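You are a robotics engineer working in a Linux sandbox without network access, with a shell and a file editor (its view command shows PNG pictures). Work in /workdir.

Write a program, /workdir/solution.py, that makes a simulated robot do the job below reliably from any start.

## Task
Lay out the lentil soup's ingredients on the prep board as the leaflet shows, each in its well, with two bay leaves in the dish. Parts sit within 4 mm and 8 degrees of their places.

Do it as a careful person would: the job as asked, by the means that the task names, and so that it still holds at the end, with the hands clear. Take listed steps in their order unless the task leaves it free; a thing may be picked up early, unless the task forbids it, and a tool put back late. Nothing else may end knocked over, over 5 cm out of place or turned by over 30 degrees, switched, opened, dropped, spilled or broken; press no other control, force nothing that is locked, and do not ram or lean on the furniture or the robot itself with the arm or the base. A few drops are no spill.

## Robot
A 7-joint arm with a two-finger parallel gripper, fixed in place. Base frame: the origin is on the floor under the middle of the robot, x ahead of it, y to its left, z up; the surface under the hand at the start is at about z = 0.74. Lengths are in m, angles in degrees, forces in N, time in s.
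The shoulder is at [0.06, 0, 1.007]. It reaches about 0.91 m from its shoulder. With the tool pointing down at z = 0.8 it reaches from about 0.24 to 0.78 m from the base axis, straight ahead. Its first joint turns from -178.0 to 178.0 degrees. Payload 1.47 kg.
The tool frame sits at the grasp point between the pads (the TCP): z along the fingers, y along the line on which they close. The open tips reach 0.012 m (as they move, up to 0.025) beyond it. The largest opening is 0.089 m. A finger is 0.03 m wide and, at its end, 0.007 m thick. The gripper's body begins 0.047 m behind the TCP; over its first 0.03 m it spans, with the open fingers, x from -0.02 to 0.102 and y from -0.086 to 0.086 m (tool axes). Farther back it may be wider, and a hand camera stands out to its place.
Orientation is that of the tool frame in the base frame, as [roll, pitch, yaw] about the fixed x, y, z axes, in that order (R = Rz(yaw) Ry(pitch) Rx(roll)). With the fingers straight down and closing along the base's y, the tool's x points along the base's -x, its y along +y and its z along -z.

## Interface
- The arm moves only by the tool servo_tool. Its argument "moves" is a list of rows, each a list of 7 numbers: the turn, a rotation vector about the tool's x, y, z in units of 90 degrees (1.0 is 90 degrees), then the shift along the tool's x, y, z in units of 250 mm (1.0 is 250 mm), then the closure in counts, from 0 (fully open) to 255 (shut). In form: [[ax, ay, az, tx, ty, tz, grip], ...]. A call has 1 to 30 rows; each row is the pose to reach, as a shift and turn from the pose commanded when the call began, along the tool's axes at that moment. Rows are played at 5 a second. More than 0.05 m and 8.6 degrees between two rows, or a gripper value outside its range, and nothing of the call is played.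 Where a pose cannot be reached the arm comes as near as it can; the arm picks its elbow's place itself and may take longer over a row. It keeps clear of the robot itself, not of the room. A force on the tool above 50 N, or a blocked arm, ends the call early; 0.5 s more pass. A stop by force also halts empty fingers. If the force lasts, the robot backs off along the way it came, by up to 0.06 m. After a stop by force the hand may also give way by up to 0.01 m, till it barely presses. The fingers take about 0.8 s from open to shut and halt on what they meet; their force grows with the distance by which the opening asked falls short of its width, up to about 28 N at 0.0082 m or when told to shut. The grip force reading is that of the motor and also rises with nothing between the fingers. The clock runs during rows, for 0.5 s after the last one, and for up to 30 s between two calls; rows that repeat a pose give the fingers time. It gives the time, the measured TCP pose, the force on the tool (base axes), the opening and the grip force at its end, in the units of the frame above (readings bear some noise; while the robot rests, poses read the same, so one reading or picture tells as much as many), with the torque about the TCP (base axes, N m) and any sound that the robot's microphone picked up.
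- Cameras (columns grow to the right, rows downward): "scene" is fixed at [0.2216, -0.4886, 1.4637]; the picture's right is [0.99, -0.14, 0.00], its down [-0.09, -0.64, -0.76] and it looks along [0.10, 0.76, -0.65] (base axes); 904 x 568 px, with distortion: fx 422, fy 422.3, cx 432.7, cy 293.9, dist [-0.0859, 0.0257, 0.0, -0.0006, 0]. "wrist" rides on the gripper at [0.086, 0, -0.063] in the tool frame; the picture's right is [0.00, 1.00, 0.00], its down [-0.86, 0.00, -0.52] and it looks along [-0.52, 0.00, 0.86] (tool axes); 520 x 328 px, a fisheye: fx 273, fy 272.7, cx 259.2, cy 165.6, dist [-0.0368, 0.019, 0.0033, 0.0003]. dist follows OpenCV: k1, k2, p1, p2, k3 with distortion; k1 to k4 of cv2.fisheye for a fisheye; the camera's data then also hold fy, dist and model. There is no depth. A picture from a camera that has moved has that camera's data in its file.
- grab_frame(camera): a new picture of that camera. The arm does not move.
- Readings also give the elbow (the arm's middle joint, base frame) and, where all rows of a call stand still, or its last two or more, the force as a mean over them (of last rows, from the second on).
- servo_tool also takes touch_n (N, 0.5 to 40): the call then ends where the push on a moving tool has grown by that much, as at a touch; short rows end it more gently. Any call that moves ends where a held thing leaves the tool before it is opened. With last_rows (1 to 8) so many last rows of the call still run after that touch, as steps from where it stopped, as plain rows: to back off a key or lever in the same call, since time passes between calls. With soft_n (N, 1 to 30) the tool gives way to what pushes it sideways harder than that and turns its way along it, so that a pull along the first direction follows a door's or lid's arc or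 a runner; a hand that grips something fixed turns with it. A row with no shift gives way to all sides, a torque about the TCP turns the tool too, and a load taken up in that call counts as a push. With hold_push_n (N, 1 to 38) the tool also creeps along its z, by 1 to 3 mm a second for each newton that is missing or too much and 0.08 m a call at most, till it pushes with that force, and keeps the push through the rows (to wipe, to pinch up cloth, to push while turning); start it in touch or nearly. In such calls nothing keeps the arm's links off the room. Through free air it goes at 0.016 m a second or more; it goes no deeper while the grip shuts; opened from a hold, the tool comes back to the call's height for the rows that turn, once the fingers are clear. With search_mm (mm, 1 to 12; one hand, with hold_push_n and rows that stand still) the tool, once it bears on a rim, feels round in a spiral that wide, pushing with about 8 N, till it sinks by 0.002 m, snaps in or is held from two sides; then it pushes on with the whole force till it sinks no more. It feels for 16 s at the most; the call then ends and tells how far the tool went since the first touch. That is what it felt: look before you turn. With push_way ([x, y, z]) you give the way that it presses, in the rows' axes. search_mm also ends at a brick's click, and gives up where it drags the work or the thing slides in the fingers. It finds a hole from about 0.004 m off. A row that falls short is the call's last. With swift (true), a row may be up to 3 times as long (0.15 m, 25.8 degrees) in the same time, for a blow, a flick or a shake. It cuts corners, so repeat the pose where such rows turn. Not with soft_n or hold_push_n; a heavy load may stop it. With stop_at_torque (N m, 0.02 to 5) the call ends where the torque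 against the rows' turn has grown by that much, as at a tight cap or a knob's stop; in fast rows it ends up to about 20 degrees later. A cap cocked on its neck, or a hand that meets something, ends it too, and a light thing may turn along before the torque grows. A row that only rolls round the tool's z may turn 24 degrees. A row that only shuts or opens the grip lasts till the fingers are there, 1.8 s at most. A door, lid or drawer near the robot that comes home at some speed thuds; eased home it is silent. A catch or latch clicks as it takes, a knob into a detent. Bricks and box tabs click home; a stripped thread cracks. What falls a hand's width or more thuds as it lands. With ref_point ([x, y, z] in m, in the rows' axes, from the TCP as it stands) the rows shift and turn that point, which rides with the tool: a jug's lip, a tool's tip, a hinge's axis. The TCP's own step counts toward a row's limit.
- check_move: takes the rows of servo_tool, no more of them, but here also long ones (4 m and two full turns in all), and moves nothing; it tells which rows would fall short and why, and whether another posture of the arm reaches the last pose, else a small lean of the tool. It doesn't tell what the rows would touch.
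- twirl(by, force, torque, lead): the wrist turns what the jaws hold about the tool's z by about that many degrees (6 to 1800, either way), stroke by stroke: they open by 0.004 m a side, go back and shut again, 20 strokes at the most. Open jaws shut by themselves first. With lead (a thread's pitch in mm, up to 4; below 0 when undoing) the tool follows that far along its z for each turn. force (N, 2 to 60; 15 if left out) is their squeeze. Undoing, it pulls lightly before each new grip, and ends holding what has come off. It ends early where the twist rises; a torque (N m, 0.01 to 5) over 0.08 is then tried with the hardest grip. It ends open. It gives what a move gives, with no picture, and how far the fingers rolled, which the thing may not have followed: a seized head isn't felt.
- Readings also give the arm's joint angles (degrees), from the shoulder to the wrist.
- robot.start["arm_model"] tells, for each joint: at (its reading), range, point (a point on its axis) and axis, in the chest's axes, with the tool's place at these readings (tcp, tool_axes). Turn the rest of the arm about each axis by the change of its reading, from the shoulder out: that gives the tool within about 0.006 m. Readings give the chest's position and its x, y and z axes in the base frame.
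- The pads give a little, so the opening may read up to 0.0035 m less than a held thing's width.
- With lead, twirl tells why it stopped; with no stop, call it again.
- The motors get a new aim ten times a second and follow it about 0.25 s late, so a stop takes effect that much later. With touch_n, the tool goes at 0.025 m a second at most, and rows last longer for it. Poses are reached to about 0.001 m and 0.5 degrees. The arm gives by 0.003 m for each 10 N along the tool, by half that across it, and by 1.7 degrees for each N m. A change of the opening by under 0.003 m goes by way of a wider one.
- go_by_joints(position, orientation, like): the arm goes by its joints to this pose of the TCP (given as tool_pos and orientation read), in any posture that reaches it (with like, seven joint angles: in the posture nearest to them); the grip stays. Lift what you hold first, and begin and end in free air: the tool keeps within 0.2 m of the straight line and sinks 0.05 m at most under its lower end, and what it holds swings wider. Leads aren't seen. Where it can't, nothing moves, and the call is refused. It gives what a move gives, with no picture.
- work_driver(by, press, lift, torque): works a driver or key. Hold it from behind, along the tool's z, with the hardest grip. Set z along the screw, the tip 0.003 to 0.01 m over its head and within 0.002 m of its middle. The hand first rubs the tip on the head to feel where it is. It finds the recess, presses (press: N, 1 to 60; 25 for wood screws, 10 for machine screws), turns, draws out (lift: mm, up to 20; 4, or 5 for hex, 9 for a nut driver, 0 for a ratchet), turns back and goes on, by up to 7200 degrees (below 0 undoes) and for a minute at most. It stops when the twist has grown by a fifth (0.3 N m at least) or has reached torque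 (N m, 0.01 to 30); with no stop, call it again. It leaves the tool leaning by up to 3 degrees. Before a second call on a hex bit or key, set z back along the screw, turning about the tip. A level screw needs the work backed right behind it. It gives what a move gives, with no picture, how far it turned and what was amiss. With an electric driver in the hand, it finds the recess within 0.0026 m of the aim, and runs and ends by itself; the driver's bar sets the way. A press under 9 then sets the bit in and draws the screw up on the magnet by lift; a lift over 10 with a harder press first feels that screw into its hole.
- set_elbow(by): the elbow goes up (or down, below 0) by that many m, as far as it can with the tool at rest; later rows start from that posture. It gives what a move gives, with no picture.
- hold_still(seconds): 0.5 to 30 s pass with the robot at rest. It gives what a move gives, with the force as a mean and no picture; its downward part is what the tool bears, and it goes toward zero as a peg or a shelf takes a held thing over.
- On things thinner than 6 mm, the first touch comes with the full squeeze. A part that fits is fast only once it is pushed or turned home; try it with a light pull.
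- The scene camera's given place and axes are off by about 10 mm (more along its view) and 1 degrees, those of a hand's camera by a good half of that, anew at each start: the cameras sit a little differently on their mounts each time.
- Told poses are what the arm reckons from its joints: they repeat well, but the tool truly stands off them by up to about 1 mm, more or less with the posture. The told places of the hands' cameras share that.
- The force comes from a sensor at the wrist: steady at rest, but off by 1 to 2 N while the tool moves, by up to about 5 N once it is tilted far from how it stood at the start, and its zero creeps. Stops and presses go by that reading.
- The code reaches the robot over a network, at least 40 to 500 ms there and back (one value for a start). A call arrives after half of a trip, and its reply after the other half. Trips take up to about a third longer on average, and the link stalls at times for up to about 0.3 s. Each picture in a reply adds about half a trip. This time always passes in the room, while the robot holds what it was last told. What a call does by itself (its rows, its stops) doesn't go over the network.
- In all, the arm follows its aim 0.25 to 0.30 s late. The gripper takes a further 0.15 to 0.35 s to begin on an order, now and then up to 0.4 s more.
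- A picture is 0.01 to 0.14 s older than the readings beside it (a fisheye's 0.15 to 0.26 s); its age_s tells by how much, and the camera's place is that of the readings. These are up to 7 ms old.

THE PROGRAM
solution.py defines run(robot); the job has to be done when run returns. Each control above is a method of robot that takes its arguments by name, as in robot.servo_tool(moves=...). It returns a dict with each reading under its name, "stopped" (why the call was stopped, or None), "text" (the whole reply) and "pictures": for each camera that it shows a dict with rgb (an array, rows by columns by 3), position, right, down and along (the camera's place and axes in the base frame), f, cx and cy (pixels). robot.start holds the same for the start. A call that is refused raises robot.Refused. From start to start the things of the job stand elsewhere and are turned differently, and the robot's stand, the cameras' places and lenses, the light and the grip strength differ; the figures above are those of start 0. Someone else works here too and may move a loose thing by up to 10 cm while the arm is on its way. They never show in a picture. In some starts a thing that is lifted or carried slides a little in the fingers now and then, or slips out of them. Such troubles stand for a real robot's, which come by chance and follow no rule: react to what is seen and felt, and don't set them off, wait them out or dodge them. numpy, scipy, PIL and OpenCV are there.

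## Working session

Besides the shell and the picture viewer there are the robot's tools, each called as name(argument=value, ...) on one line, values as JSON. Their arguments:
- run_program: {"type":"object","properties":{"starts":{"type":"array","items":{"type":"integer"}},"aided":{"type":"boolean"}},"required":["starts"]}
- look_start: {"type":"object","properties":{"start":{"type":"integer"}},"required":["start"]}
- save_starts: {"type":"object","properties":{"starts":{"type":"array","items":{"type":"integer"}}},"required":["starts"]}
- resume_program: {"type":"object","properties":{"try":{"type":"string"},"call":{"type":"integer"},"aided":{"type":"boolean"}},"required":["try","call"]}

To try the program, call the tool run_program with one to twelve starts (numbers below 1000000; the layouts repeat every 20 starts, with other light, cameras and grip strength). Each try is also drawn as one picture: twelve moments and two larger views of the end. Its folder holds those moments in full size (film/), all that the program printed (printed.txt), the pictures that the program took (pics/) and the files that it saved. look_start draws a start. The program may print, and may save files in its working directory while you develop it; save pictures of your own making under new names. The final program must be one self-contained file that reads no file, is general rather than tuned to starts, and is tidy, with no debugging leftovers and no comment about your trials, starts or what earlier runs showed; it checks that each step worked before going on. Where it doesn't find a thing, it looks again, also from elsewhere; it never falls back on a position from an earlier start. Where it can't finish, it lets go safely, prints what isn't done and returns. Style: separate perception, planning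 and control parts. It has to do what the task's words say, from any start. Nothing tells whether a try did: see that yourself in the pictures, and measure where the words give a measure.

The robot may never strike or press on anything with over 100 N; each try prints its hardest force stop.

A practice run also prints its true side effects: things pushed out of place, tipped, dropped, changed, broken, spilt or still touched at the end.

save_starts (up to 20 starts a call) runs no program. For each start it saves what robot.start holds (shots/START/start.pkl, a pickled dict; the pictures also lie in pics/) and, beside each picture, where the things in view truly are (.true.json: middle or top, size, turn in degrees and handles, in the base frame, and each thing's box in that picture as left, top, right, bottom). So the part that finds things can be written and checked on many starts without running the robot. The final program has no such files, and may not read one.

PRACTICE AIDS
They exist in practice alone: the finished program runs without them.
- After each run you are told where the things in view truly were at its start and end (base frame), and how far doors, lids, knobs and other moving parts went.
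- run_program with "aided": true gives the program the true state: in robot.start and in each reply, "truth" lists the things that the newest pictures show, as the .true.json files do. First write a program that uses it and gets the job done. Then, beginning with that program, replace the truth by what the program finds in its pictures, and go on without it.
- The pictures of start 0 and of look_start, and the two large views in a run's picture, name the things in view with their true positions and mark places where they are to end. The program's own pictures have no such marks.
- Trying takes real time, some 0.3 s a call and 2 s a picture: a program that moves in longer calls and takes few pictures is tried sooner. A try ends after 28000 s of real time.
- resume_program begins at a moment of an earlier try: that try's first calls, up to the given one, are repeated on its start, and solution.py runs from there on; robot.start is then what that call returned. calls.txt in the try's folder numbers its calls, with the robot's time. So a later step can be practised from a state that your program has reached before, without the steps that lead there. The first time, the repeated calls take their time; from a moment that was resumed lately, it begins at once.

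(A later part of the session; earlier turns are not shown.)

```bash
cd /workdir/dev && wc -l p*.py && cat p2_scene.py
```

```text
   121 p0_geom.py
    71 p1_models.py
   177 p1_shapes.py
   217 p2_fit.py
   149 p2_marks.py
   327 p2_scene.py
   120 p2_view.py
   259 p3_moves.py
    95 p3_plan.py
   449 p4_control.py
  1985 total


# =============================================================================
# Perception: the scene, as far as it is known.
# =============================================================================

class Thing:
    """A thing of the kit.  Its goal is in the board's frame, its place (None while unknown) in the base frame."""

    def __init__(self, name):
        self.name, self.kind = name, name.split()[-1]
        self.shape, self.goal, self.place, self.roll = SHAPES[self.kind], None, None, 0.0
        if name in WELLS:
            self.goal = pose([*WELLS[name][:2], -WELL_DEPTH - self.shape.low[2]] + EY * TO_WALL * (name == "sausage"))
        elif name in LEAF_PLACES:
            self.goal = pose(LEAF_PLACES[name])

    @property
    def middle(self):
        return self.place[:3, 3]

    @property
    def tilt(self):
        return angle_between(self.place[:3, 2], EZ)

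    @property
    def in_rack(self):
        return self.kind == "leaf" and (self.place is None or self.tilt > 60)

    @property
    def is_round(self):
        """Whether it looks the same however it is turned about its axis."""
        return self.kind in ("tomato", "dish")

    @property
    def is_turned(self):
        """Whether its outline does."""
        return self.is_round or bool(self.shape.label or self.shape.streaks)


class Terrain:
    """Heights on a grid in the board's frame: of the ground, and of the things and the leaflet on it."""

    PITCH, HALF = 0.002, np.array([0.62, 0.42])
    GRID = level_grid(np.zeros(3), HALF, PITCH)
    GROUND = ground_height(GRID).astype(np.float32)
    RIMS = cv2.dilate(GROUND, np.ones((3, 3)))
    LEAFLET = np.clip((GRID[..., 1] - 0.185) * np.tan(np.radians(60)) - 0.032, -1, 0.24).astype(np.float32)

    def __init__(self, board, things):
        self.into, self.tops, self.grown = inverse(board), self.LEAFLET.copy(), {}
        for thing in things:
            np.maximum.at(self.tops, *self.locate(apply(thing.place, thing.shape.cloud)))
        self.tops = cv2.morphologyEx(self.tops, cv2.MORPH_CLOSE, np.ones((3, 3)))
        self.surface = np.maximum(self.GROUND, self.tops)

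    def locate(self, points):
        """The grid cells of points of the base frame, and their heights in the board's frame."""
        local = apply(self.into, points)
        cells = np.rint((np.clip(local[..., :2], -self.HALF, self.HALF) + self.HALF) / self.PITCH).astype(int)
        return (cells[..., 1], cells[..., 0]), local[..., 2].astype(np.float32)

    def heights(self, margin, with_ground):
        """The heights of the things, or of all, grown sideways by a margin."""
        if (margin, with_ground) not in self.grown:
            disc = cv2.getStructuringElement(cv2.MORPH_ELLIPSE, (2 * round(margin / self.PITCH) + 1,) * 2)
            self.grown[margin, with_ground] = cv2.dilate(self.surface if with_ground else self.tops, disc)
        return self.grown[margin, with_ground]

    def headroom(self, points, margin=0.0, with_ground=True):
        """How high points are over whatever lies within a margin of them."""
        cells, height = self.locate(points)
        return height - self.heights(margin, with_ground)[cells]

    def free_ground(self, near, radius):
        """Points of the ground round a point that have nothing on them."""
        points = (self.GRID + EZ * self.GROUND[..., None])[::3, ::3][(self.tops < self.GROUND)[::3, ::3]]
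        points = apply(inverse(self.into), points)
        return points[np.linalg.norm(points[:, :2] - near[:2], axis=1) < radius]

    def clear_of_ground(self, points):
        cells, height = self.locate(points)
        return height - self.RIMS[cells]

    def hidden(self, points, eye):
        """Which points can't be seen from the eye."""
        steps = np.array([3, 6, 10, 15, 22, 31, 43, 58, 76])[:, None] * MM
        return self.headroom(points[..., None, :] + unit(eye - points)[..., None, :] * steps).min(-1) < -MM


SURE, LIKELY, FAINT = 0.45, 0.28, 0.08  # qualities of a fit
# How far a thing may be off its expected pose, along and about x, y and z.
AT_REST = np.array([0.005, 0.005, 0.0005, 0.5, 0.5, 10])
TUMBLED = np.array([0.005, 0.005, 0.005, 8, 8, 8])
LYING = np.array([0.005, 0.005, 0.001, 1, 1, 10])
ROLLED = np.array([0.003, 0.003, 0.003, 20, 0.5, 3])
IN_HAND = np.array([0.001, 0.0007, 0.004, 0.05, 0.05, 0.05])
IN_SLOT = np.array([0.0007, 0.0007, 0.0005, 0.5, 1, 0.5])
NUDGED = np.array([0.001, 0.001, 0.0003, 0.05, 0.05, 0.2])
ANY_TURNS = Rotation.random(12000, random_state=0).as_matrix()
# The turns about x, from the usual posture, in which things also come to rest.
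TUMBLES = {"jar": [90], "coriander": [90], "cumin": [90], "oregano": [90], "squash": [102]}


class Scene:
    """The board and the things, kept up to date from the hand camera's pictures."""

    def __init__(self):
        self.camera, self.board = Camera(), None
        self.parts = [Thing(name) for name in (*WELLS, *LEAF_PLACES)]
        self.rack, self.dish, self.leaves = Thing("rack"), self.parts[len(WELLS) - 1], self.parts[len(WELLS):]
        self.things = [Thing("paprika"), self.rack] + self.parts

    def terrain(self, *without):
        return Terrain(self.board, [thing for thing in self.things if thing not in without and thing.place is not None])

    def in_dish(self, thing):
        return (thing.kind == "leaf" and not thing.in_rack and self.dish.place is not None
                and np.linalg.norm((thing.middle - self.dish.middle)[:2]) < 0.035)

    def spot_board(self, view, guess):
        """Looks for the board near a guess, in a picture from above."""
        score, board = board_candidates(view, guess[:3, 3], 0.36, 0.004, 1)[0]
        self.camera.error[:] = 0
        self.board, support = fit_board([view], board, (0.003, 0.003, 1e-4, 0.01, 0.01, 3), (12, 8, 5, 3), True)
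        beside = level_grid(-EZ * BOARD_THICKNESS, (0.22, 0.16), 0.004).reshape(-1, 3)
        pixels = view.project(apply(self.board, beside[box_distance(beside, BOARD_HALF) > 0.015]))
        if score < 0.45 or support.mean() < 0.5:
            return False
        self.camera.grey = np.median(sample(view.rgb, pixels)[sample(view.usable, pixels) > 0.99], axis=0)
        return True

    def calibrate(self, views):
        """Fits the board and the camera's error to pictures from several sides."""
        for reaches in ((14, 10, 6, 3), (3, 2, 2)):
            self.board, support = fit_board(views, self.board, (0.01, 0.01, 0.005, 0.05, 0.05, 3), reaches, True)
        return support.mean() > 0.5

    def track_board(self, view):
        """Where a picture shows that the board has been pushed, moves it and the things on it along."""
        _, stayed = fit_board([view], self.board, NUDGED, (3, 2))
        board, moved = fit_board([view], self.board, (0.01, 0.01, 1e-5, 0.001, 0.001, 2), (16, 10, 6, 3, 2))
        if moved.sum() > max(60, 0.4 * len(moved)) and moved.mean() > stayed.mean() + 0.15:
            self.move_board(board)

    def move_board(self, board):
        for thing in self.things:
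            if thing.place is not None and box_distance(apply(inverse(self.board), thing.middle), BOARD_HALF) < 0:
                thing.place = board @ inverse(self.board) @ thing.place
        self.board = board

    def board_in(self, views):
        """The board's pose as these pictures show it, which is free of the arm's small errors there."""
        return fit_board(views, self.board, NUDGED, (4, 2))[0]

    def fit_at_rest(self, thing, views, place, hidden):
        """The fit of a thing that rests as at this pose, and near it."""
        spread = AT_REST * (1, 1, 1, 1, 1, 0.001 if thing.is_turned and place[2, 2] > 0.9 else 1)
        seeds = scatter(place[None], (0.004, 0.004, 0, 0, 0, 0), 60, np.random.default_rng(0))
        starts = place, search_pose(thing.shape, views, seeds, (0.002, 0.002, 0, 0, 0, 0), hidden)
        return best_fit(fit_shape(thing.shape, views, start, spread, hidden) for start in starts)

    def follow(self, thing, view):
        """Fits a thing that rests near its last place; tells whether it is there."""
        fit = self.fit_at_rest(thing, [view], thing.place, self.terrain(thing).hidden)
        if fit.quality > LIKELY:
            self.adopt(thing, fit.place, [view], 9)
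        return fit.quality > LIKELY

    def postures(self, thing):
        """For each way in which a thing rests, its rotations at the yaws that look different."""
        return [self.board[:3, :3] @ turn(np.outer([0] if thing.is_turned and not tumble else range(0, 360, 15), EZ))
                @ turn(EX * tumble) for tumble in (0, *TUMBLES.get(thing.kind, ()))]

    def search(self, thing, views):
        """Fits of a thing on the free ground that these pictures show, the best first."""
        terrain, fits = self.terrain(thing), []
        for view, rotations in itertools.product(views, self.postures(thing)):
            cells = terrain.free_ground(view.eye, 0.24)
            if thing is self.rack:  # it has the board's colour
                cells = cells[box_distance(apply(terrain.into, cells), BOARD_HALF) > 0.02]
            for seeds in rough_poses(thing.shape, view, cells, rotations, 3):
                place = search_pose(thing.shape, [view], seeds, (0.004, 0.004, 0, 0, 0, 10 * (len(rotations) > 1)))
                if terrain.headroom(place[:3, 3], with_ground=False) > 0:
                    place, quality = self.fit_at_rest(thing, [view], place, terrain.hidden)
                    alone = 1 - paint_scores(thing.shape, place[None], [view])[1][0] ** 2
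                    whole = min(1.25 * share_seen(thing.shape, place, view, terrain.hidden), 1)
                    fits.append(Fit(place, quality * alone * whole))
        return sorted(fits, key=lambda fit: -fit.quality)

    def is_taken(self, thing, place):
        """Whether a thing's twin is known to be at this pose."""
        return any(other.place is not None and gap(other.place, place)[0] < 0.008
                   for other in self.parts if other.kind == thing.kind and other is not thing)

    def slots(self):
        """The poses of leaves that stand upright in the rack's slots."""
        rack = self.rack.place @ pose(yaw=180 * (self.rack.place[:3, 0] @ self.board[:3, 0] < 0))
        return [rack @ pose(slot, turn(EY * -90) @ turn(EZ * SLOT_TWIST)) for slot in RACK_SLOTS]

    def search_rack(self, leaf, views):
        """Looks for a leaf that stands or leans in a free slot of the rack; tells whether it is found."""
        hidden, axes = self.terrain(leaf).hidden, self.board[:3, :3]
        for slot in self.slots():
            if not self.is_taken(leaf, slot):
                starts = [slot @ pose([-0.020, 0, 0], turn(EY * lean)) @ pose([0.020, 0, 0]) for lean in SLOT_LEANS]
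                fit = best_fit(fit_shape(leaf.shape, views, start, IN_SLOT, hidden, axes) for start in starts)
                if fit.quality > LIKELY:
                    leaf.place = fit.place
                    return True
        return False

    def fit_freely(self, thing, views, hidden):
        """The fit of a thing near its last place that may have turned over, or lean on something."""
        shape, random, starts = thing.shape, np.random.default_rng(0), [thing.place]
        for rotations in self.postures(thing):
            seeds = np.array([pose(thing.middle, rotation) for rotation in rotations])
            seeds = scatter(seeds, TUMBLED * 1.5, 1000 // len(seeds), random)
            starts.append(search_pose(shape, views, seeds, TUMBLED, hidden))
        if not shape.dots:
            fits = [fit_shape(shape, views, start, TUMBLED, hidden) for start in starts]
            for reaches in ((9, 6, 4, 3, 2), (6, 4, 3, 2), (3, 2, 2)):
                fits.append(fit_shape(shape, views, best_fit(fits).place, TUMBLED, hidden, reaches=reaches))
            return best_fit(fits)
        starts += [self.settled(thing, shifted(start, side)) for start in starts for side in ring(6) * 0.005]
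        place = best_fit(fit_shape(shape, views, start, SHIFTED, hidden) for start in starts).place
        starts = [pose(place[:3, 3], thing.place[:3, :3]), place]
        starts += rough_turns(shape, place, views, ANY_TURNS, hidden, 10)
        rated = [fit_by_dots(shape, views, start, hidden) for start in starts]
        return max(rated, key=lambda item: item[0].quality * (1 + 3 * item[1]) + 0.03 * (item is rated[0]))[0]

    def settled(self, thing, place):
        """The nearest pose at which a thing rests on level ground."""
        up = place[2, :3]
        ups = [turn(EX * tumble)[2] for tumble in (0, *TUMBLES.get(thing.kind, ()))]
        if thing.is_turned:
            ups = ups @ turn(EZ * (90 - bearing(up)))
        rotation = place[:3, :3] @ turn_between(max(ups, key=up.dot), up)
        ground = self.board[2, 3] + ground_height(apply(inverse(self.board), place[None, :3, 3]))[0]
        return pose([*place[:2, 3], ground - np.min(thing.shape.spots @ rotation[2])], rotation)

    def examine(self, thing, views, needed=LIKELY):
        """Fits a thing near its last place, however it lies, to pictures from two sides; tells whether it is there."""
        if self.in_dish(thing):
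            return self.examine_dish(thing, views)
        hidden = self.terrain(thing).hidden
        fit = self.fit_freely(thing, views, hidden)
        if thing.kind == "leaf":
            fit = self.fit_either_way(thing, views, fit.place, hidden)
        if thing.kind == "onion" and is_upside_down(thing.shape, fit.place, views):
            fit = fit_shape(thing.shape, views, fit.place @ pose(rotation=turn(EX * 180)), SHIFTED, hidden)
        resting = self.settled(thing, fit.place)
        if thing.kind != "potato":
            starts = [start for start in (thing.place, resting)
                      if not thing.shape.dots or angle_between(start[2, :3], fit.place[2, :3]) < 15]
            foot, ground = (apply(place, thing.shape.spots)[:, 2].min() for place in (fit.place, resting))
            fit = best_fit([Fit(fit.place, 0 if foot < ground - 0.004 else fit.quality / 1.15)]
                           + [self.fit_at_rest(thing, views, start, hidden) for start in starts])
        if fit.quality <= needed or self.is_taken(thing, fit.place):
            return False
        thing.place = turn_to_marks(thing.shape, fit.place, views)
        return True

    def fit_either_way(self, leaf, views, place, hidden):
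        """The fit of a leaf near a pose, as that is or end for end."""
        starts = [place @ pose([shift, 0, 0], yaw=yaw) for shift in (-0.003, 0, 0.003) for yaw in (0, 180)]
        return best_fit(fit_shape(leaf.shape, views, start, LYING, hidden, reaches=(4, 3, 2, 2)) for start in starts)

    def examine_dish(self, leaf, views):
        """Fits the leaves in the dish, which may touch or overlap; tells whether this one is among them."""
        leaves = [other for other in self.leaves if other is not leaf and self.in_dish(other)] + [leaf]
        behind, floor = self.terrain(*leaves).hidden, pose(self.dish.middle - EZ * DISH_FLOOR, self.board[:3, :3])
        places, fits = rough_flats(leaf.shape, floor, views, behind, len(leaves)), []
        for place in places:
            others = [other for other in places if other is not place]
            fits.append(self.fit_either_way(leaf, views, place, lambda points, eye: behind(points, eye) | np.any(
                [covers(leaf.shape, other, points, MM) for other in others], axis=0)))
        places = [fit.place for fit in fits if fit.quality > LIKELY]
        places.sort(key=lambda place: -place[:3, 3] @ self.board[:3, 1])
        for other, place in zip(self.leaves if len(places) > 1 else leaves, places):
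            other.place = place
        return len(places) == len(leaves)

    def adopt(self, thing, place, views, reach):
        """Takes a pose as the thing's place, turned about the vertical to the thing's marks."""
        if thing.kind == "potato":
            rotations = turn(np.outer(np.arange(-reach, reach + 0.1, 0.5), EZ)) @ place[:3, :3]
            place = rate_turns(thing.shape, place, views, rotations, self.terrain(thing).hidden)[0][0]
        thing.place = turn_to_marks(thing.shape, place, views)

    def measure_roll(self, thing, views):
        """Notes if the sausage has rolled, from the bend of its upper outline in low pictures from both sides."""
        def lower_half(points, _):
            return points[..., 2] < thing.middle[2] + 0.004

        place, axes = thing.place, thing.place[:3, :3]
        for _ in range(2):
            place = fit_shape(thing.shape, views, place, ROLLED, lower_half, axes, (3, 2)).place
        roll = turn_vector(self.board[:3, :3].T @ place[:3, :3])[0]
        thing.place = self.settled(thing, place)
        thing.roll = np.clip(roll, -11, 11) if abs(roll) > 7 else 0.0

    def gone(self, view, near):
        """The things near a given one that this picture should show and doesn't."""
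        things = []
        for thing in self.things:
            if thing.place is not None and thing.kind != "leaf" and 0 < gap(thing.place, near.place)[0] < 0.2:
                hidden = self.terrain(thing).hidden
                if (share_seen(thing.shape, thing.place, view, hidden) > 0.7
                        and paint_scores(thing.shape, thing.place[None], [view], hidden=hidden)[0] < 0.2):
                    things.append(thing)
        return things

    def in_hand(self, thing, view, tool, grip):
        """The fit of a thing between the fingers, in the tool's frame; it may have slid down from this grip."""
        hidden, axes = self.terrain(thing).hidden, turn(EZ * (bearing(tool[:3, 1]) - 90))
        fits = [fit_shape(thing.shape, [view], shifted(tool @ grip, -EZ * slide), IN_HAND, hidden, axes, (4, 3, 2))
                for slide in (0, 0.004, 0.008, 0.012)]
        place, quality = max(fits, key=lambda fit: fit.quality + 0.02 * (fit is fits[0]))
        place[:2, 3] = (place[:2, 3] + (tool @ grip)[:2, 3]) / 2
        return Fit(inverse(tool) @ place, quality)

    def misfit(self, thing, board):
        """How far a thing is from its goal: distance, turn about the vertical, and tilt."""
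        off = inverse(board @ thing.goal) @ thing.place
        yaw = 0 if thing.is_round else abs(turn_vector(off[:3, :3])[2])
        return np.array([np.linalg.norm(off[:3, 3]), yaw, angle_between(off[:3, 2], EZ)])
```

```bash
cd /workdir/dev && cat p4_control.py
```

```text
# =============================================================================
# Control: the arm, and the job.
# =============================================================================

class Trouble(Exception):
    """A step didn't go as planned."""


class DeadEnd(Trouble):
    """A trouble that is unlikely to go away with another attempt."""


# What the hand holds: the thing, its pose in the tool's frame, and the move that it was picked up for.
Load = collections.namedtuple("Load", "thing grip move")
LIGHT_GRIP, GRIP_STIFFNESS = 5.0, 28 / 0.0082


class Arm:
    """Moves the tool through poses of the base frame."""

    def __init__(self, robot):
        self.robot, self.reading, self.opening = robot, robot.start, FULL_OPENING

    @property
    def tool(self):
        return tool_pose(self.reading)

    @property
    def width(self):
        return self.reading["gripper_width"]

    @property
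    def is_holding(self):
        return self.width > 0.0008 and self.reading["grip_force"] > 1.5

    def play(self, tools, wider=0.0, **options):
        """Plays poses as rows, each with the fingers by so much wider; tells why that was stopped, if it was."""
        closures = np.clip(255 * (1 - (np.full(len(tools), self.opening) + wider) / FULL_OPENING), 0, 255)
        for first in range(0, len(tools), 30):
            steps = inverse(self.tool) @ np.array(tools[first:first + 30])
            rows = np.c_[turn_vector(steps[:, :3, :3]) / 90, steps[:, :3, 3] / 0.25, closures[first:first + 30]]
            try:
                self.reading = self.robot.servo_tool(moves=rows.tolist(), **options)
            except self.robot.Refused as refusal:
                raise Trouble(f"a move was refused: {refusal}") from refusal
            if self.reading["stopped"]:
                return self.reading["stopped"]
        return None

    def rows(self, stations, step):
        """Poses through these stations, a step apart at most, and two more that let the arm settle."""
        tools = [self.tool]
        for station in stations:
            tools += list(path_steps(tools[-1], station, min(step, 0.02), 3.5))
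        kept = [tools[0]]
        for tool, following in zip(tools[1:], tools[2:] + [None]):
            if following is None or np.any(np.greater(gap(kept[-1], following), (step + 1e-4, 7.1))):
                kept.append(tool)
        return kept[1:] + kept[-1:] * 2

    def go(self, *stations, step=0.04, **options):
        stopped = self.play(self.rows(stations, step), **options)
        if stopped or np.any(np.greater(gap(self.tool, stations[-1]), (0.008, 3))):
            raise Trouble(stopped or "the arm fell short")

    def go_exactly(self, tool):
        for _ in range(3):
            if np.any(np.greater(gap(self.tool, tool), (0.0007, 0.5))):
                self.go(tool, step=0.01)
        if np.any(np.greater(gap(self.tool, tool), (0.003, 2))):
            raise Trouble("the arm doesn't get to its pose")

    def feel(self, tool, force, step):
        """Goes to a pose, or as far as the first touch; tells how far short it ends."""
        stopped = self.play(self.rows([tool], step), touch_n=force)
        if stopped and "left the tool" in stopped:
            raise Trouble(stopped)
        return gap(self.tool, tool)[0]

    def press_down(self, depth, further):
        """Lowers the tool gently, to that depth at most, till it touches; then by a little further."""
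        self.feel(shifted(self.tool, -EZ * depth), 1.5, 0.0007)
        self.play(self.rows([shifted(self.tool, -EZ * further)], 0.001))

    def grip(self, opening):
        self.opening = opening
        if self.play([self.tool]):
            self.reading = self.robot.hold_still(seconds=0.5)

    def close_slowly(self, opening, tool):
        """Narrows the opening row by row, on the way to a pose."""
        count = max(int((self.opening - opening) / 0.0031), 1)
        wider, self.opening = np.linspace(self.opening - opening, 0, count + 1)[1:], opening
        self.play([*blend(self.tool, tool, np.arange(1, count + 3) / (count + 2)), tool], np.r_[wider, 0, 0, 0])

    def squeeze(self, opening):
        """Grips; where that settles at too light a force, once more and as much tighter as is missing."""
        self.grip(opening)
        self.reading = self.robot.hold_still(seconds=0.5)
        missing = LIGHT_GRIP - self.reading["grip_force"]
        if missing > 1.5 and opening > 0:
            self.grip(opening + 0.010)
            self.grip(opening - missing / GRIP_STIFFNESS)

    def swing(self, tool, joints):
        """Goes to a pose by the joints, into the posture nearest to the given one."""
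        orientation = Rotation.from_matrix(tool[:3, :3]).as_euler("xyz", degrees=True)
        try:
            self.reading = self.robot.go_by_joints(position=tool[:3, 3].tolist(), orientation=orientation.tolist(),
                                                   like=joints.tolist())
        except self.robot.Refused:
            pass
        self.go(tool)

    def picture(self, camera):
        return self.robot.grab_frame(camera=camera)["pictures"][camera]


ATTEMPTS, SWEEPS = 8, 3
CLOSE_UP = 0.17  # from how far a single thing is looked at
TOLERANCE, GOOD_ENOUGH = (0.004, 8.0, 8.0), (0.0028, 5.5, 4.0)  # distance, turn and tilt
# The points of the board's frame that the hand looks down on when it searches, round after round.
SURVEY = (((0.31, 0), (-0.32, 0)), ((0, 0),), ((-0.28, -0.12), (0.28, -0.12)), ((0.40, 0.08), (-0.40, 0.08)))


class Job:
    """Finds the kit, and lays its parts out one after the other."""

    def __init__(self, robot):
        self.arm, self.scene, self.reach = Arm(robot), Scene(), Reach(robot.start)
        self.planner, self.load = Planner(self.scene, self.reach), None
        self.calibrated = self.touched = False

    # Looking

    def look(self):
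        view = View(self.arm.picture("wrist"), self.scene.camera)
        view.mask_hand(self.arm.tool, self.arm.width)
        if self.calibrated:
            self.scene.track_board(view)
        return view

    def travel(self, tool, opening):
        stations = self.planner.route(self.arm.tool, tool, max(self.arm.opening, opening))
        self.arm.opening = opening
        self.arm.go(*stations)

    def untangle(self):
        """Where the shoulder has wound itself up, takes the arm back to its plain posture, high over the board."""
        if abs(self.arm.reading["joint angles"][2]) > 70:
            point = apply(self.scene.board, (0, -0.08, 0.25))
            tool = pose(point, hand_rotation(bearing(point)))
            with contextlib.suppress(Trouble):
                self.travel(tool, FULL_OPENING)
            if self.arm.tool[2, 3] > point[2] - 0.04:
                self.arm.swing(tool, self.reach.posture(tool))

    def look_at(self, point, distance, **wishes):
        self.untangle()
        tool = self.planner.viewpoint(point, distance, self.arm.tool, **wishes)
        if tool is None:
            raise Trouble("there is no place to look from")
        self.travel(tool, FULL_OPENING)
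        return self.look()

    def look_down(self, x, y=0.0):
        """A picture from above a point of the board's frame."""
        spins = bearing(self.scene.board[:3, 1]) + np.array([0, 180])
        return self.look_at(apply(self.scene.board, (x, y, 0)), 0.26, spins=spins, leans=[CAMERA_SLANT])

    def in_sight(self, thing):
        return self.planner.viewpoint(thing.middle, CLOSE_UP, self.arm.tool, without=thing) is not None

    def look_round(self, thing):
        """Pictures of a thing from two sides."""
        first = self.look_at(thing.middle, CLOSE_UP, without=thing)
        return [first, self.look_at(thing.middle, CLOSE_UP, away_from=[first.eye - thing.middle], without=thing)]

    def find_board(self):
        """Finds the board in the fixed camera's picture and measures it; gives pictures of the slate's ends."""
        for aside in (100, 0, 50):
            overview = View(self.arm.picture("scene"), Camera())
            for _, guess in board_candidates(overview, np.array([0.25, 0, BOARD_HEIGHT]), 1.0, 0.008, 3):
                tools = np.array([viewing_pose(guess[:3, 3], 0.28, bearing(guess[:3, 1]) + spin, CAMERA_SLANT)
                                  for spin in (0, 180)])
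                strain = self.reach.strain(tools)
                if np.isfinite(strain.min()):
                    self.arm.swing(tools[strain.argmin()], self.reach.posture(tools[strain.argmin()]))
                    view = self.look()
                    ends = self.scene.spot_board(view, guess) and self.measure_board(view)
                    if ends:
                        self.calibrated = True
                        return ends
            tool = pose(yaw=aside) @ pose([0.4, 0, 1.05], hand_rotation(0))
            self.arm.swing(tool, self.reach.posture(tool))
        raise Trouble("the prep board isn't found")

    def measure_board(self, view):
        """Calibrates on the board from three sides, then also from over the slate's ends; gives the last pictures."""
        middle = self.scene.board[:3, 3]
        views = [view] + [self.look_at(middle, 0.24, spins=bearing(middle) + spin + np.array([-15, 0, 15]))
                          for spin in (70, -70)]
        ends = [self.look_down(*spot) for spot in SURVEY[0]] if self.scene.calibrate(views) else []
        return ends if ends and self.scene.calibrate(views + ends) else []

    def survey(self, views):
        """Looks for all things in pictures of the slate, and closer for those that aren't plain to see."""
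        for thing in self.scene.things:
            fits = [] if thing.in_rack else self.scene.search(thing, views)
            if fits and fits[0].quality > SURE:
                self.scene.adopt(thing, fits[0].place, views, 180)
        for thing in self.scene.things:
            if thing.place is None:
                with contextlib.suppress(Trouble):
                    self.find_leaves() if thing.in_rack else self.find(thing)

    def find_leaves(self):
        """Finds the leaves that stand in the rack; gives the pictures that show them."""
        rack, leaves = self.scene.rack, [thing for thing in self.scene.parts if thing.in_rack]
        for leaf in leaves:
            leaf.place = None
        for _ in range(2):
            if rack.place is not None:
                spins = bearing(rack.place[:3, 0]) + np.arange(-45, 46, 15)
                faces = [self.look_at(rack.middle + EZ * 0.025, CLOSE_UP, spins=spins + side) for side in (0, 180)]
                if self.scene.examine(rack, faces):
                    for leaf in leaves:
                        self.scene.search_rack(leaf, faces)
                    return faces
            self.find(rack)
        return []

    def find(self, thing):
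        """Finds a thing, near its last place or else anywhere; gives the pictures that show it."""
        views = self.find_leaves() if thing.in_rack else []
        if thing.place is not None and self.in_sight(thing):
            views = views or self.look_round(thing)
            if thing.in_rack or self.scene.examine(thing, views):
                return views
        for spots in ((), *SURVEY):
            thing.place, views = None, [self.look_down(*spot) for spot in spots] or views
            guesses = [place for place, quality in self.scene.search(thing, views)[:2] if quality > FAINT]
            if thing.kind in ("leaf", "onion") and not spots:  # these are hard to make out in their places
                guesses.insert(0, self.scene.board @ thing.goal)
            for thing.place in guesses:
                if self.in_sight(thing):
                    close = self.look_round(thing)
                    if self.scene.examine(thing, close, SURE):
                        return close
        thing.place = None
        raise DeadEnd("it isn't found")

    # Handling

    def plan(self, thing):
        move = self.planner.move(thing, self.arm.tool)
        if move is None:
            raise DeadEnd("there is no way to hold it")
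        return move

    def approach(self, thing):
        """Brings the hand over a thing, sees that all round it is as thought, and gives the move to make."""
        self.untangle()
        move = self.plan(thing)
        for wary in (True, False, False):
            self.travel(self.planner.hover(thing, move), move.opening)
            view, before = self.look(), thing.place
            if not (thing.in_rack or self.scene.follow(thing, view)) or gap(before, thing.place)[0] > 0.004:
                raise Trouble("it isn't where it was")
            gone = self.scene.gone(view, thing) if wary else []
            if thing.in_rack and self.scene.rack in gone:
                raise Trouble("the rack isn't where it was")
            for other in gone:
                with contextlib.suppress(Trouble):
                    self.find(other)
            move = self.plan(thing)
            if not gone and gap(move.pick, self.arm.tool)[1] < 15 and move.opening == self.arm.opening:
                break
        else:
            self.travel(self.planner.hover(thing, move), move.opening)
        return move

    def take(self, thing, move):
        """Goes down to a thing and grips it."""
        self.arm.go_exactly(self.planner.hover(thing, move))
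        if self.arm.feel(move.pick, 6, 0.005) > 0.002:
            raise Trouble("something is in the way")
        self.arm.go_exactly(move.pick)
        if thing.in_rack:  # rising fingers stand a leaning leaf up without jamming it in its slot
            self.arm.go(shifted(move.pick, -EZ * 0.005), step=0.005)
            self.arm.close_slowly(0.006, move.pick)
        elif thing.kind == "leaf":
            self.arm.press_down(0.010, 0.001)
        elif self.scene.in_hand(thing, self.look(), self.arm.tool, move.grip).quality < LIKELY:
            raise Trouble("it isn't between the fingers")
        self.arm.squeeze(move.hold.squeeze * MM)
        if not self.arm.is_holding or abs(self.arm.width / MM - move.hold.width) > 6.5:
            raise Trouble("the grip is wrong")
        self.load = Load(thing, move.grip, move)

    def carry(self, tool, extra=0.0):
        """Lifts the load and takes it to a pose, slowly enough to stop at a touch."""
        *stations, end = self.planner.route(self.arm.tool, tool, self.arm.width, self.load)
        self.arm.go(shifted(stations[0], EZ * extra), step=0.008)
        self.arm.go(*[shifted(station, EZ * extra) for station in stations], end, step=0.02, touch_n=4)

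    def aim(self, move):
        """The tool's pose that sets the load on its target, from a picture that shows both."""
        thing, view = self.load.thing, self.look()
        if not self.arm.is_holding:
            raise Trouble("it has slipped out")
        if thing.kind != "leaf":
            grip, quality = self.scene.in_hand(thing, view, self.arm.tool, self.load.grip)
            if quality < LIKELY:
                raise Trouble("it isn't seen in the hand")
            self.load = self.load._replace(grip=grip)
        target = move.target @ pose(rotation=turn(EX * -thing.roll))
        return self.scene.board_in([view]) @ target @ inverse(self.load.grip)

    def set_down(self, move):
        """Carries the load to its target, lowers it till it touches, and lets go."""
        thing = self.load.thing
        lift, press = (EZ * 0.035, 0.0) if thing.kind == "leaf" else (EZ * (WELL_DEPTH + 0.014), 0.002)
        self.carry(shifted(self.scene.board @ move.target @ inverse(move.grip), lift))
        for offset in (0, 0, *(ring(4) * 1.2 * MM)):
            drop = shifted(self.aim(move), offset)
            self.arm.go(shifted(drop, lift), step=0.01)
            self.arm.go_exactly(shifted(drop, EZ * (WELL_DEPTH + 0.004)))
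            if any(self.arm.feel(shifted(drop, -EZ * press), 3, 0.0015) < press + 0.006 for _ in range(2)):
                thing.place, thing.roll = self.scene.board @ (thing.goal if thing.kind == "leaf" else move.target), 0.0
                return self.release(min(move.hold.room * MM, move.opening - move.hold.width * MM))
            self.arm.go(shifted(drop, lift), step=0.01)
        raise Trouble("it doesn't go into its place")

    def slide(self, leaf, target):
        """Draws a flat leaf to a target under the shut fingertips."""
        start, end = self.planner.stroke(leaf, target)
        self.travel(shifted(start, EZ * 0.04), 0.0)
        self.arm.feel(shifted(start, EZ * 0.008), 3, 0.004)
        self.arm.feel(shifted(start, -EZ * 0.004), 1.5, 0.0007)
        pressed = shifted(self.arm.tool, -EZ * 0.0018)
        self.arm.play(self.arm.rows([pressed, end @ inverse(start) @ pressed], 0.001))
        leaf.place = target
        self.arm.play(self.arm.rows([shifted(self.arm.tool, EZ * 0.008)], 0.002))
        self.arm.go(shifted(self.arm.tool, EZ * 0.05))

    def arrange(self, leaf, board):
        """Slides a leaf in the dish to its place; the other one first, if that is off too and has a freer way."""
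        targets = self.planner.leaf_targets(board)
        off = [other for other in targets if np.any(np.greater(gap(other.place, targets[other]), GOOD_ENOUGH[:2]))]
        if not off and gap(leaf.place, board @ leaf.goal)[1] > 90:
            raise DeadEnd("it lies end for end")
        leaf = min(off or [leaf], key=lambda other: self.planner.overlap(other, targets[other]))
        self.slide(leaf, targets[leaf])

    def release(self, room):
        """Opens the fingers by so much, and draws them off what is between them."""
        self.load = None
        self.arm.grip(min(self.arm.width + room, FULL_OPENING))
        self.arm.go(shifted(self.arm.tool, way_out(self.arm.tool) * 0.025), step=0.005)
        self.arm.go(shifted(self.arm.tool, EZ * 0.04))

    def let_go(self):
        """After trouble: puts back what the hand still holds, and withdraws."""
        room = 0.010
        if self.load:
            thing, grip, pick = self.load.thing, self.load.grip, self.load.move.pick
            with contextlib.suppress(Trouble):
                if self.arm.is_holding:
                    self.carry(shifted(pick, EZ * 0.045), extra=0.035)
                    self.arm.feel(shifted(pick, -EZ * 0.002), 3, 0.003)
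            with contextlib.suppress(Trouble):
                if self.arm.is_holding and gap(self.arm.tool, pick)[0] > 0.044:
                    self.arm.feel(shifted(self.arm.tool, -EZ * 0.15), 3, 0.003)
            room = max(room, self.load.move.opening - self.arm.width)
            thing.place, thing.roll = self.scene.settled(thing, self.arm.tool @ grip), 0.0
        with contextlib.suppress(Trouble):
            self.release(room)

    def sits(self, thing, board):
        """Whether a thing, as it was just seen, is in its place on the board as that was seen with it."""
        if thing.kind == "sausage" and self.scene.misfit(thing, board)[0] < GOOD_ENOUGH[0]:
            spins = bearing(board[:3, 1]) + np.arange(-30, 31, 15)
            low = [self.look_at(thing.middle, 0.19, spins=spins + end, leans=[-24], without=thing) for end in (0, 180)]
            self.scene.measure_roll(thing, low)
        limits = TOLERANCE if thing.kind == "tomato" else GOOD_ENOUGH  # its well is snug, and each grip may bruise it
        return np.all(np.less(self.scene.misfit(thing, board), limits)) and not thing.roll

    def still_sits(self, thing, view):
        """Whether a picture of the whole board shows a thing in its place."""
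        return self.scene.follow(thing, view) and np.all(self.scene.misfit(thing, self.scene.board) < TOLERANCE)

    def bring(self, thing, board):
        """Moves a thing toward its place."""
        self.touched = True
        if self.scene.in_dish(thing):
            return self.arrange(thing, board)
        if thing.kind == "leaf" and not thing.in_rack and not self.planner.move(thing, self.arm.tool):
            roomy = self.planner.roomy_place(thing)
            if roomy is not None:
                return self.slide(thing, roomy)
        move = self.approach(thing)
        self.take(thing, move)
        self.set_down(move)

    def lay_out(self, thing):
        """Brings one thing to its place; gives what is amiss if that fails."""
        amiss, dead_ends = None, 0
        doubt = thing.place is None or thing.in_rack or self.scene.misfit(thing, self.scene.board)[0] < 0.02
        for attempt in range(ATTEMPTS + 1):
            try:
                board = self.scene.board_in(self.find(thing)) if doubt else self.scene.board
                if doubt and self.sits(thing, board):
                    return None
                amiss, doubt = "it doesn't sit right", True
                if attempt < ATTEMPTS:
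                    self.bring(thing, board)
            except DeadEnd as trouble:
                amiss, doubt, dead_ends = str(trouble), True, dead_ends + 1
                if dead_ends > 1:
                    break
            except Trouble as trouble:
                amiss, doubt = str(trouble), True
                self.let_go()
        return amiss

    def carry_out(self):
        """Does the job; gives what isn't done."""
        self.survey(self.find_board())
        faults = {thing: self.lay_out(thing) for thing in self.scene.parts}
        for _ in range(SWEEPS):
            view, self.touched = self.look_down(0), False
            for thing in self.scene.parts:
                if faults[thing] or not self.still_sits(thing, view):
                    faults[thing] = self.lay_out(thing)
            if not self.touched:
                break
        self.look_down(0)
        return [f"{thing.name}: {fault}" for thing, fault in faults.items() if fault]


def run(robot):
    try:
        faults = Job(robot).carry_out()
    except Trouble as trouble:
        faults = [str(trouble)]
    print("Not done: " + "; ".join(faults) if faults else "All parts are in their places.")
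```

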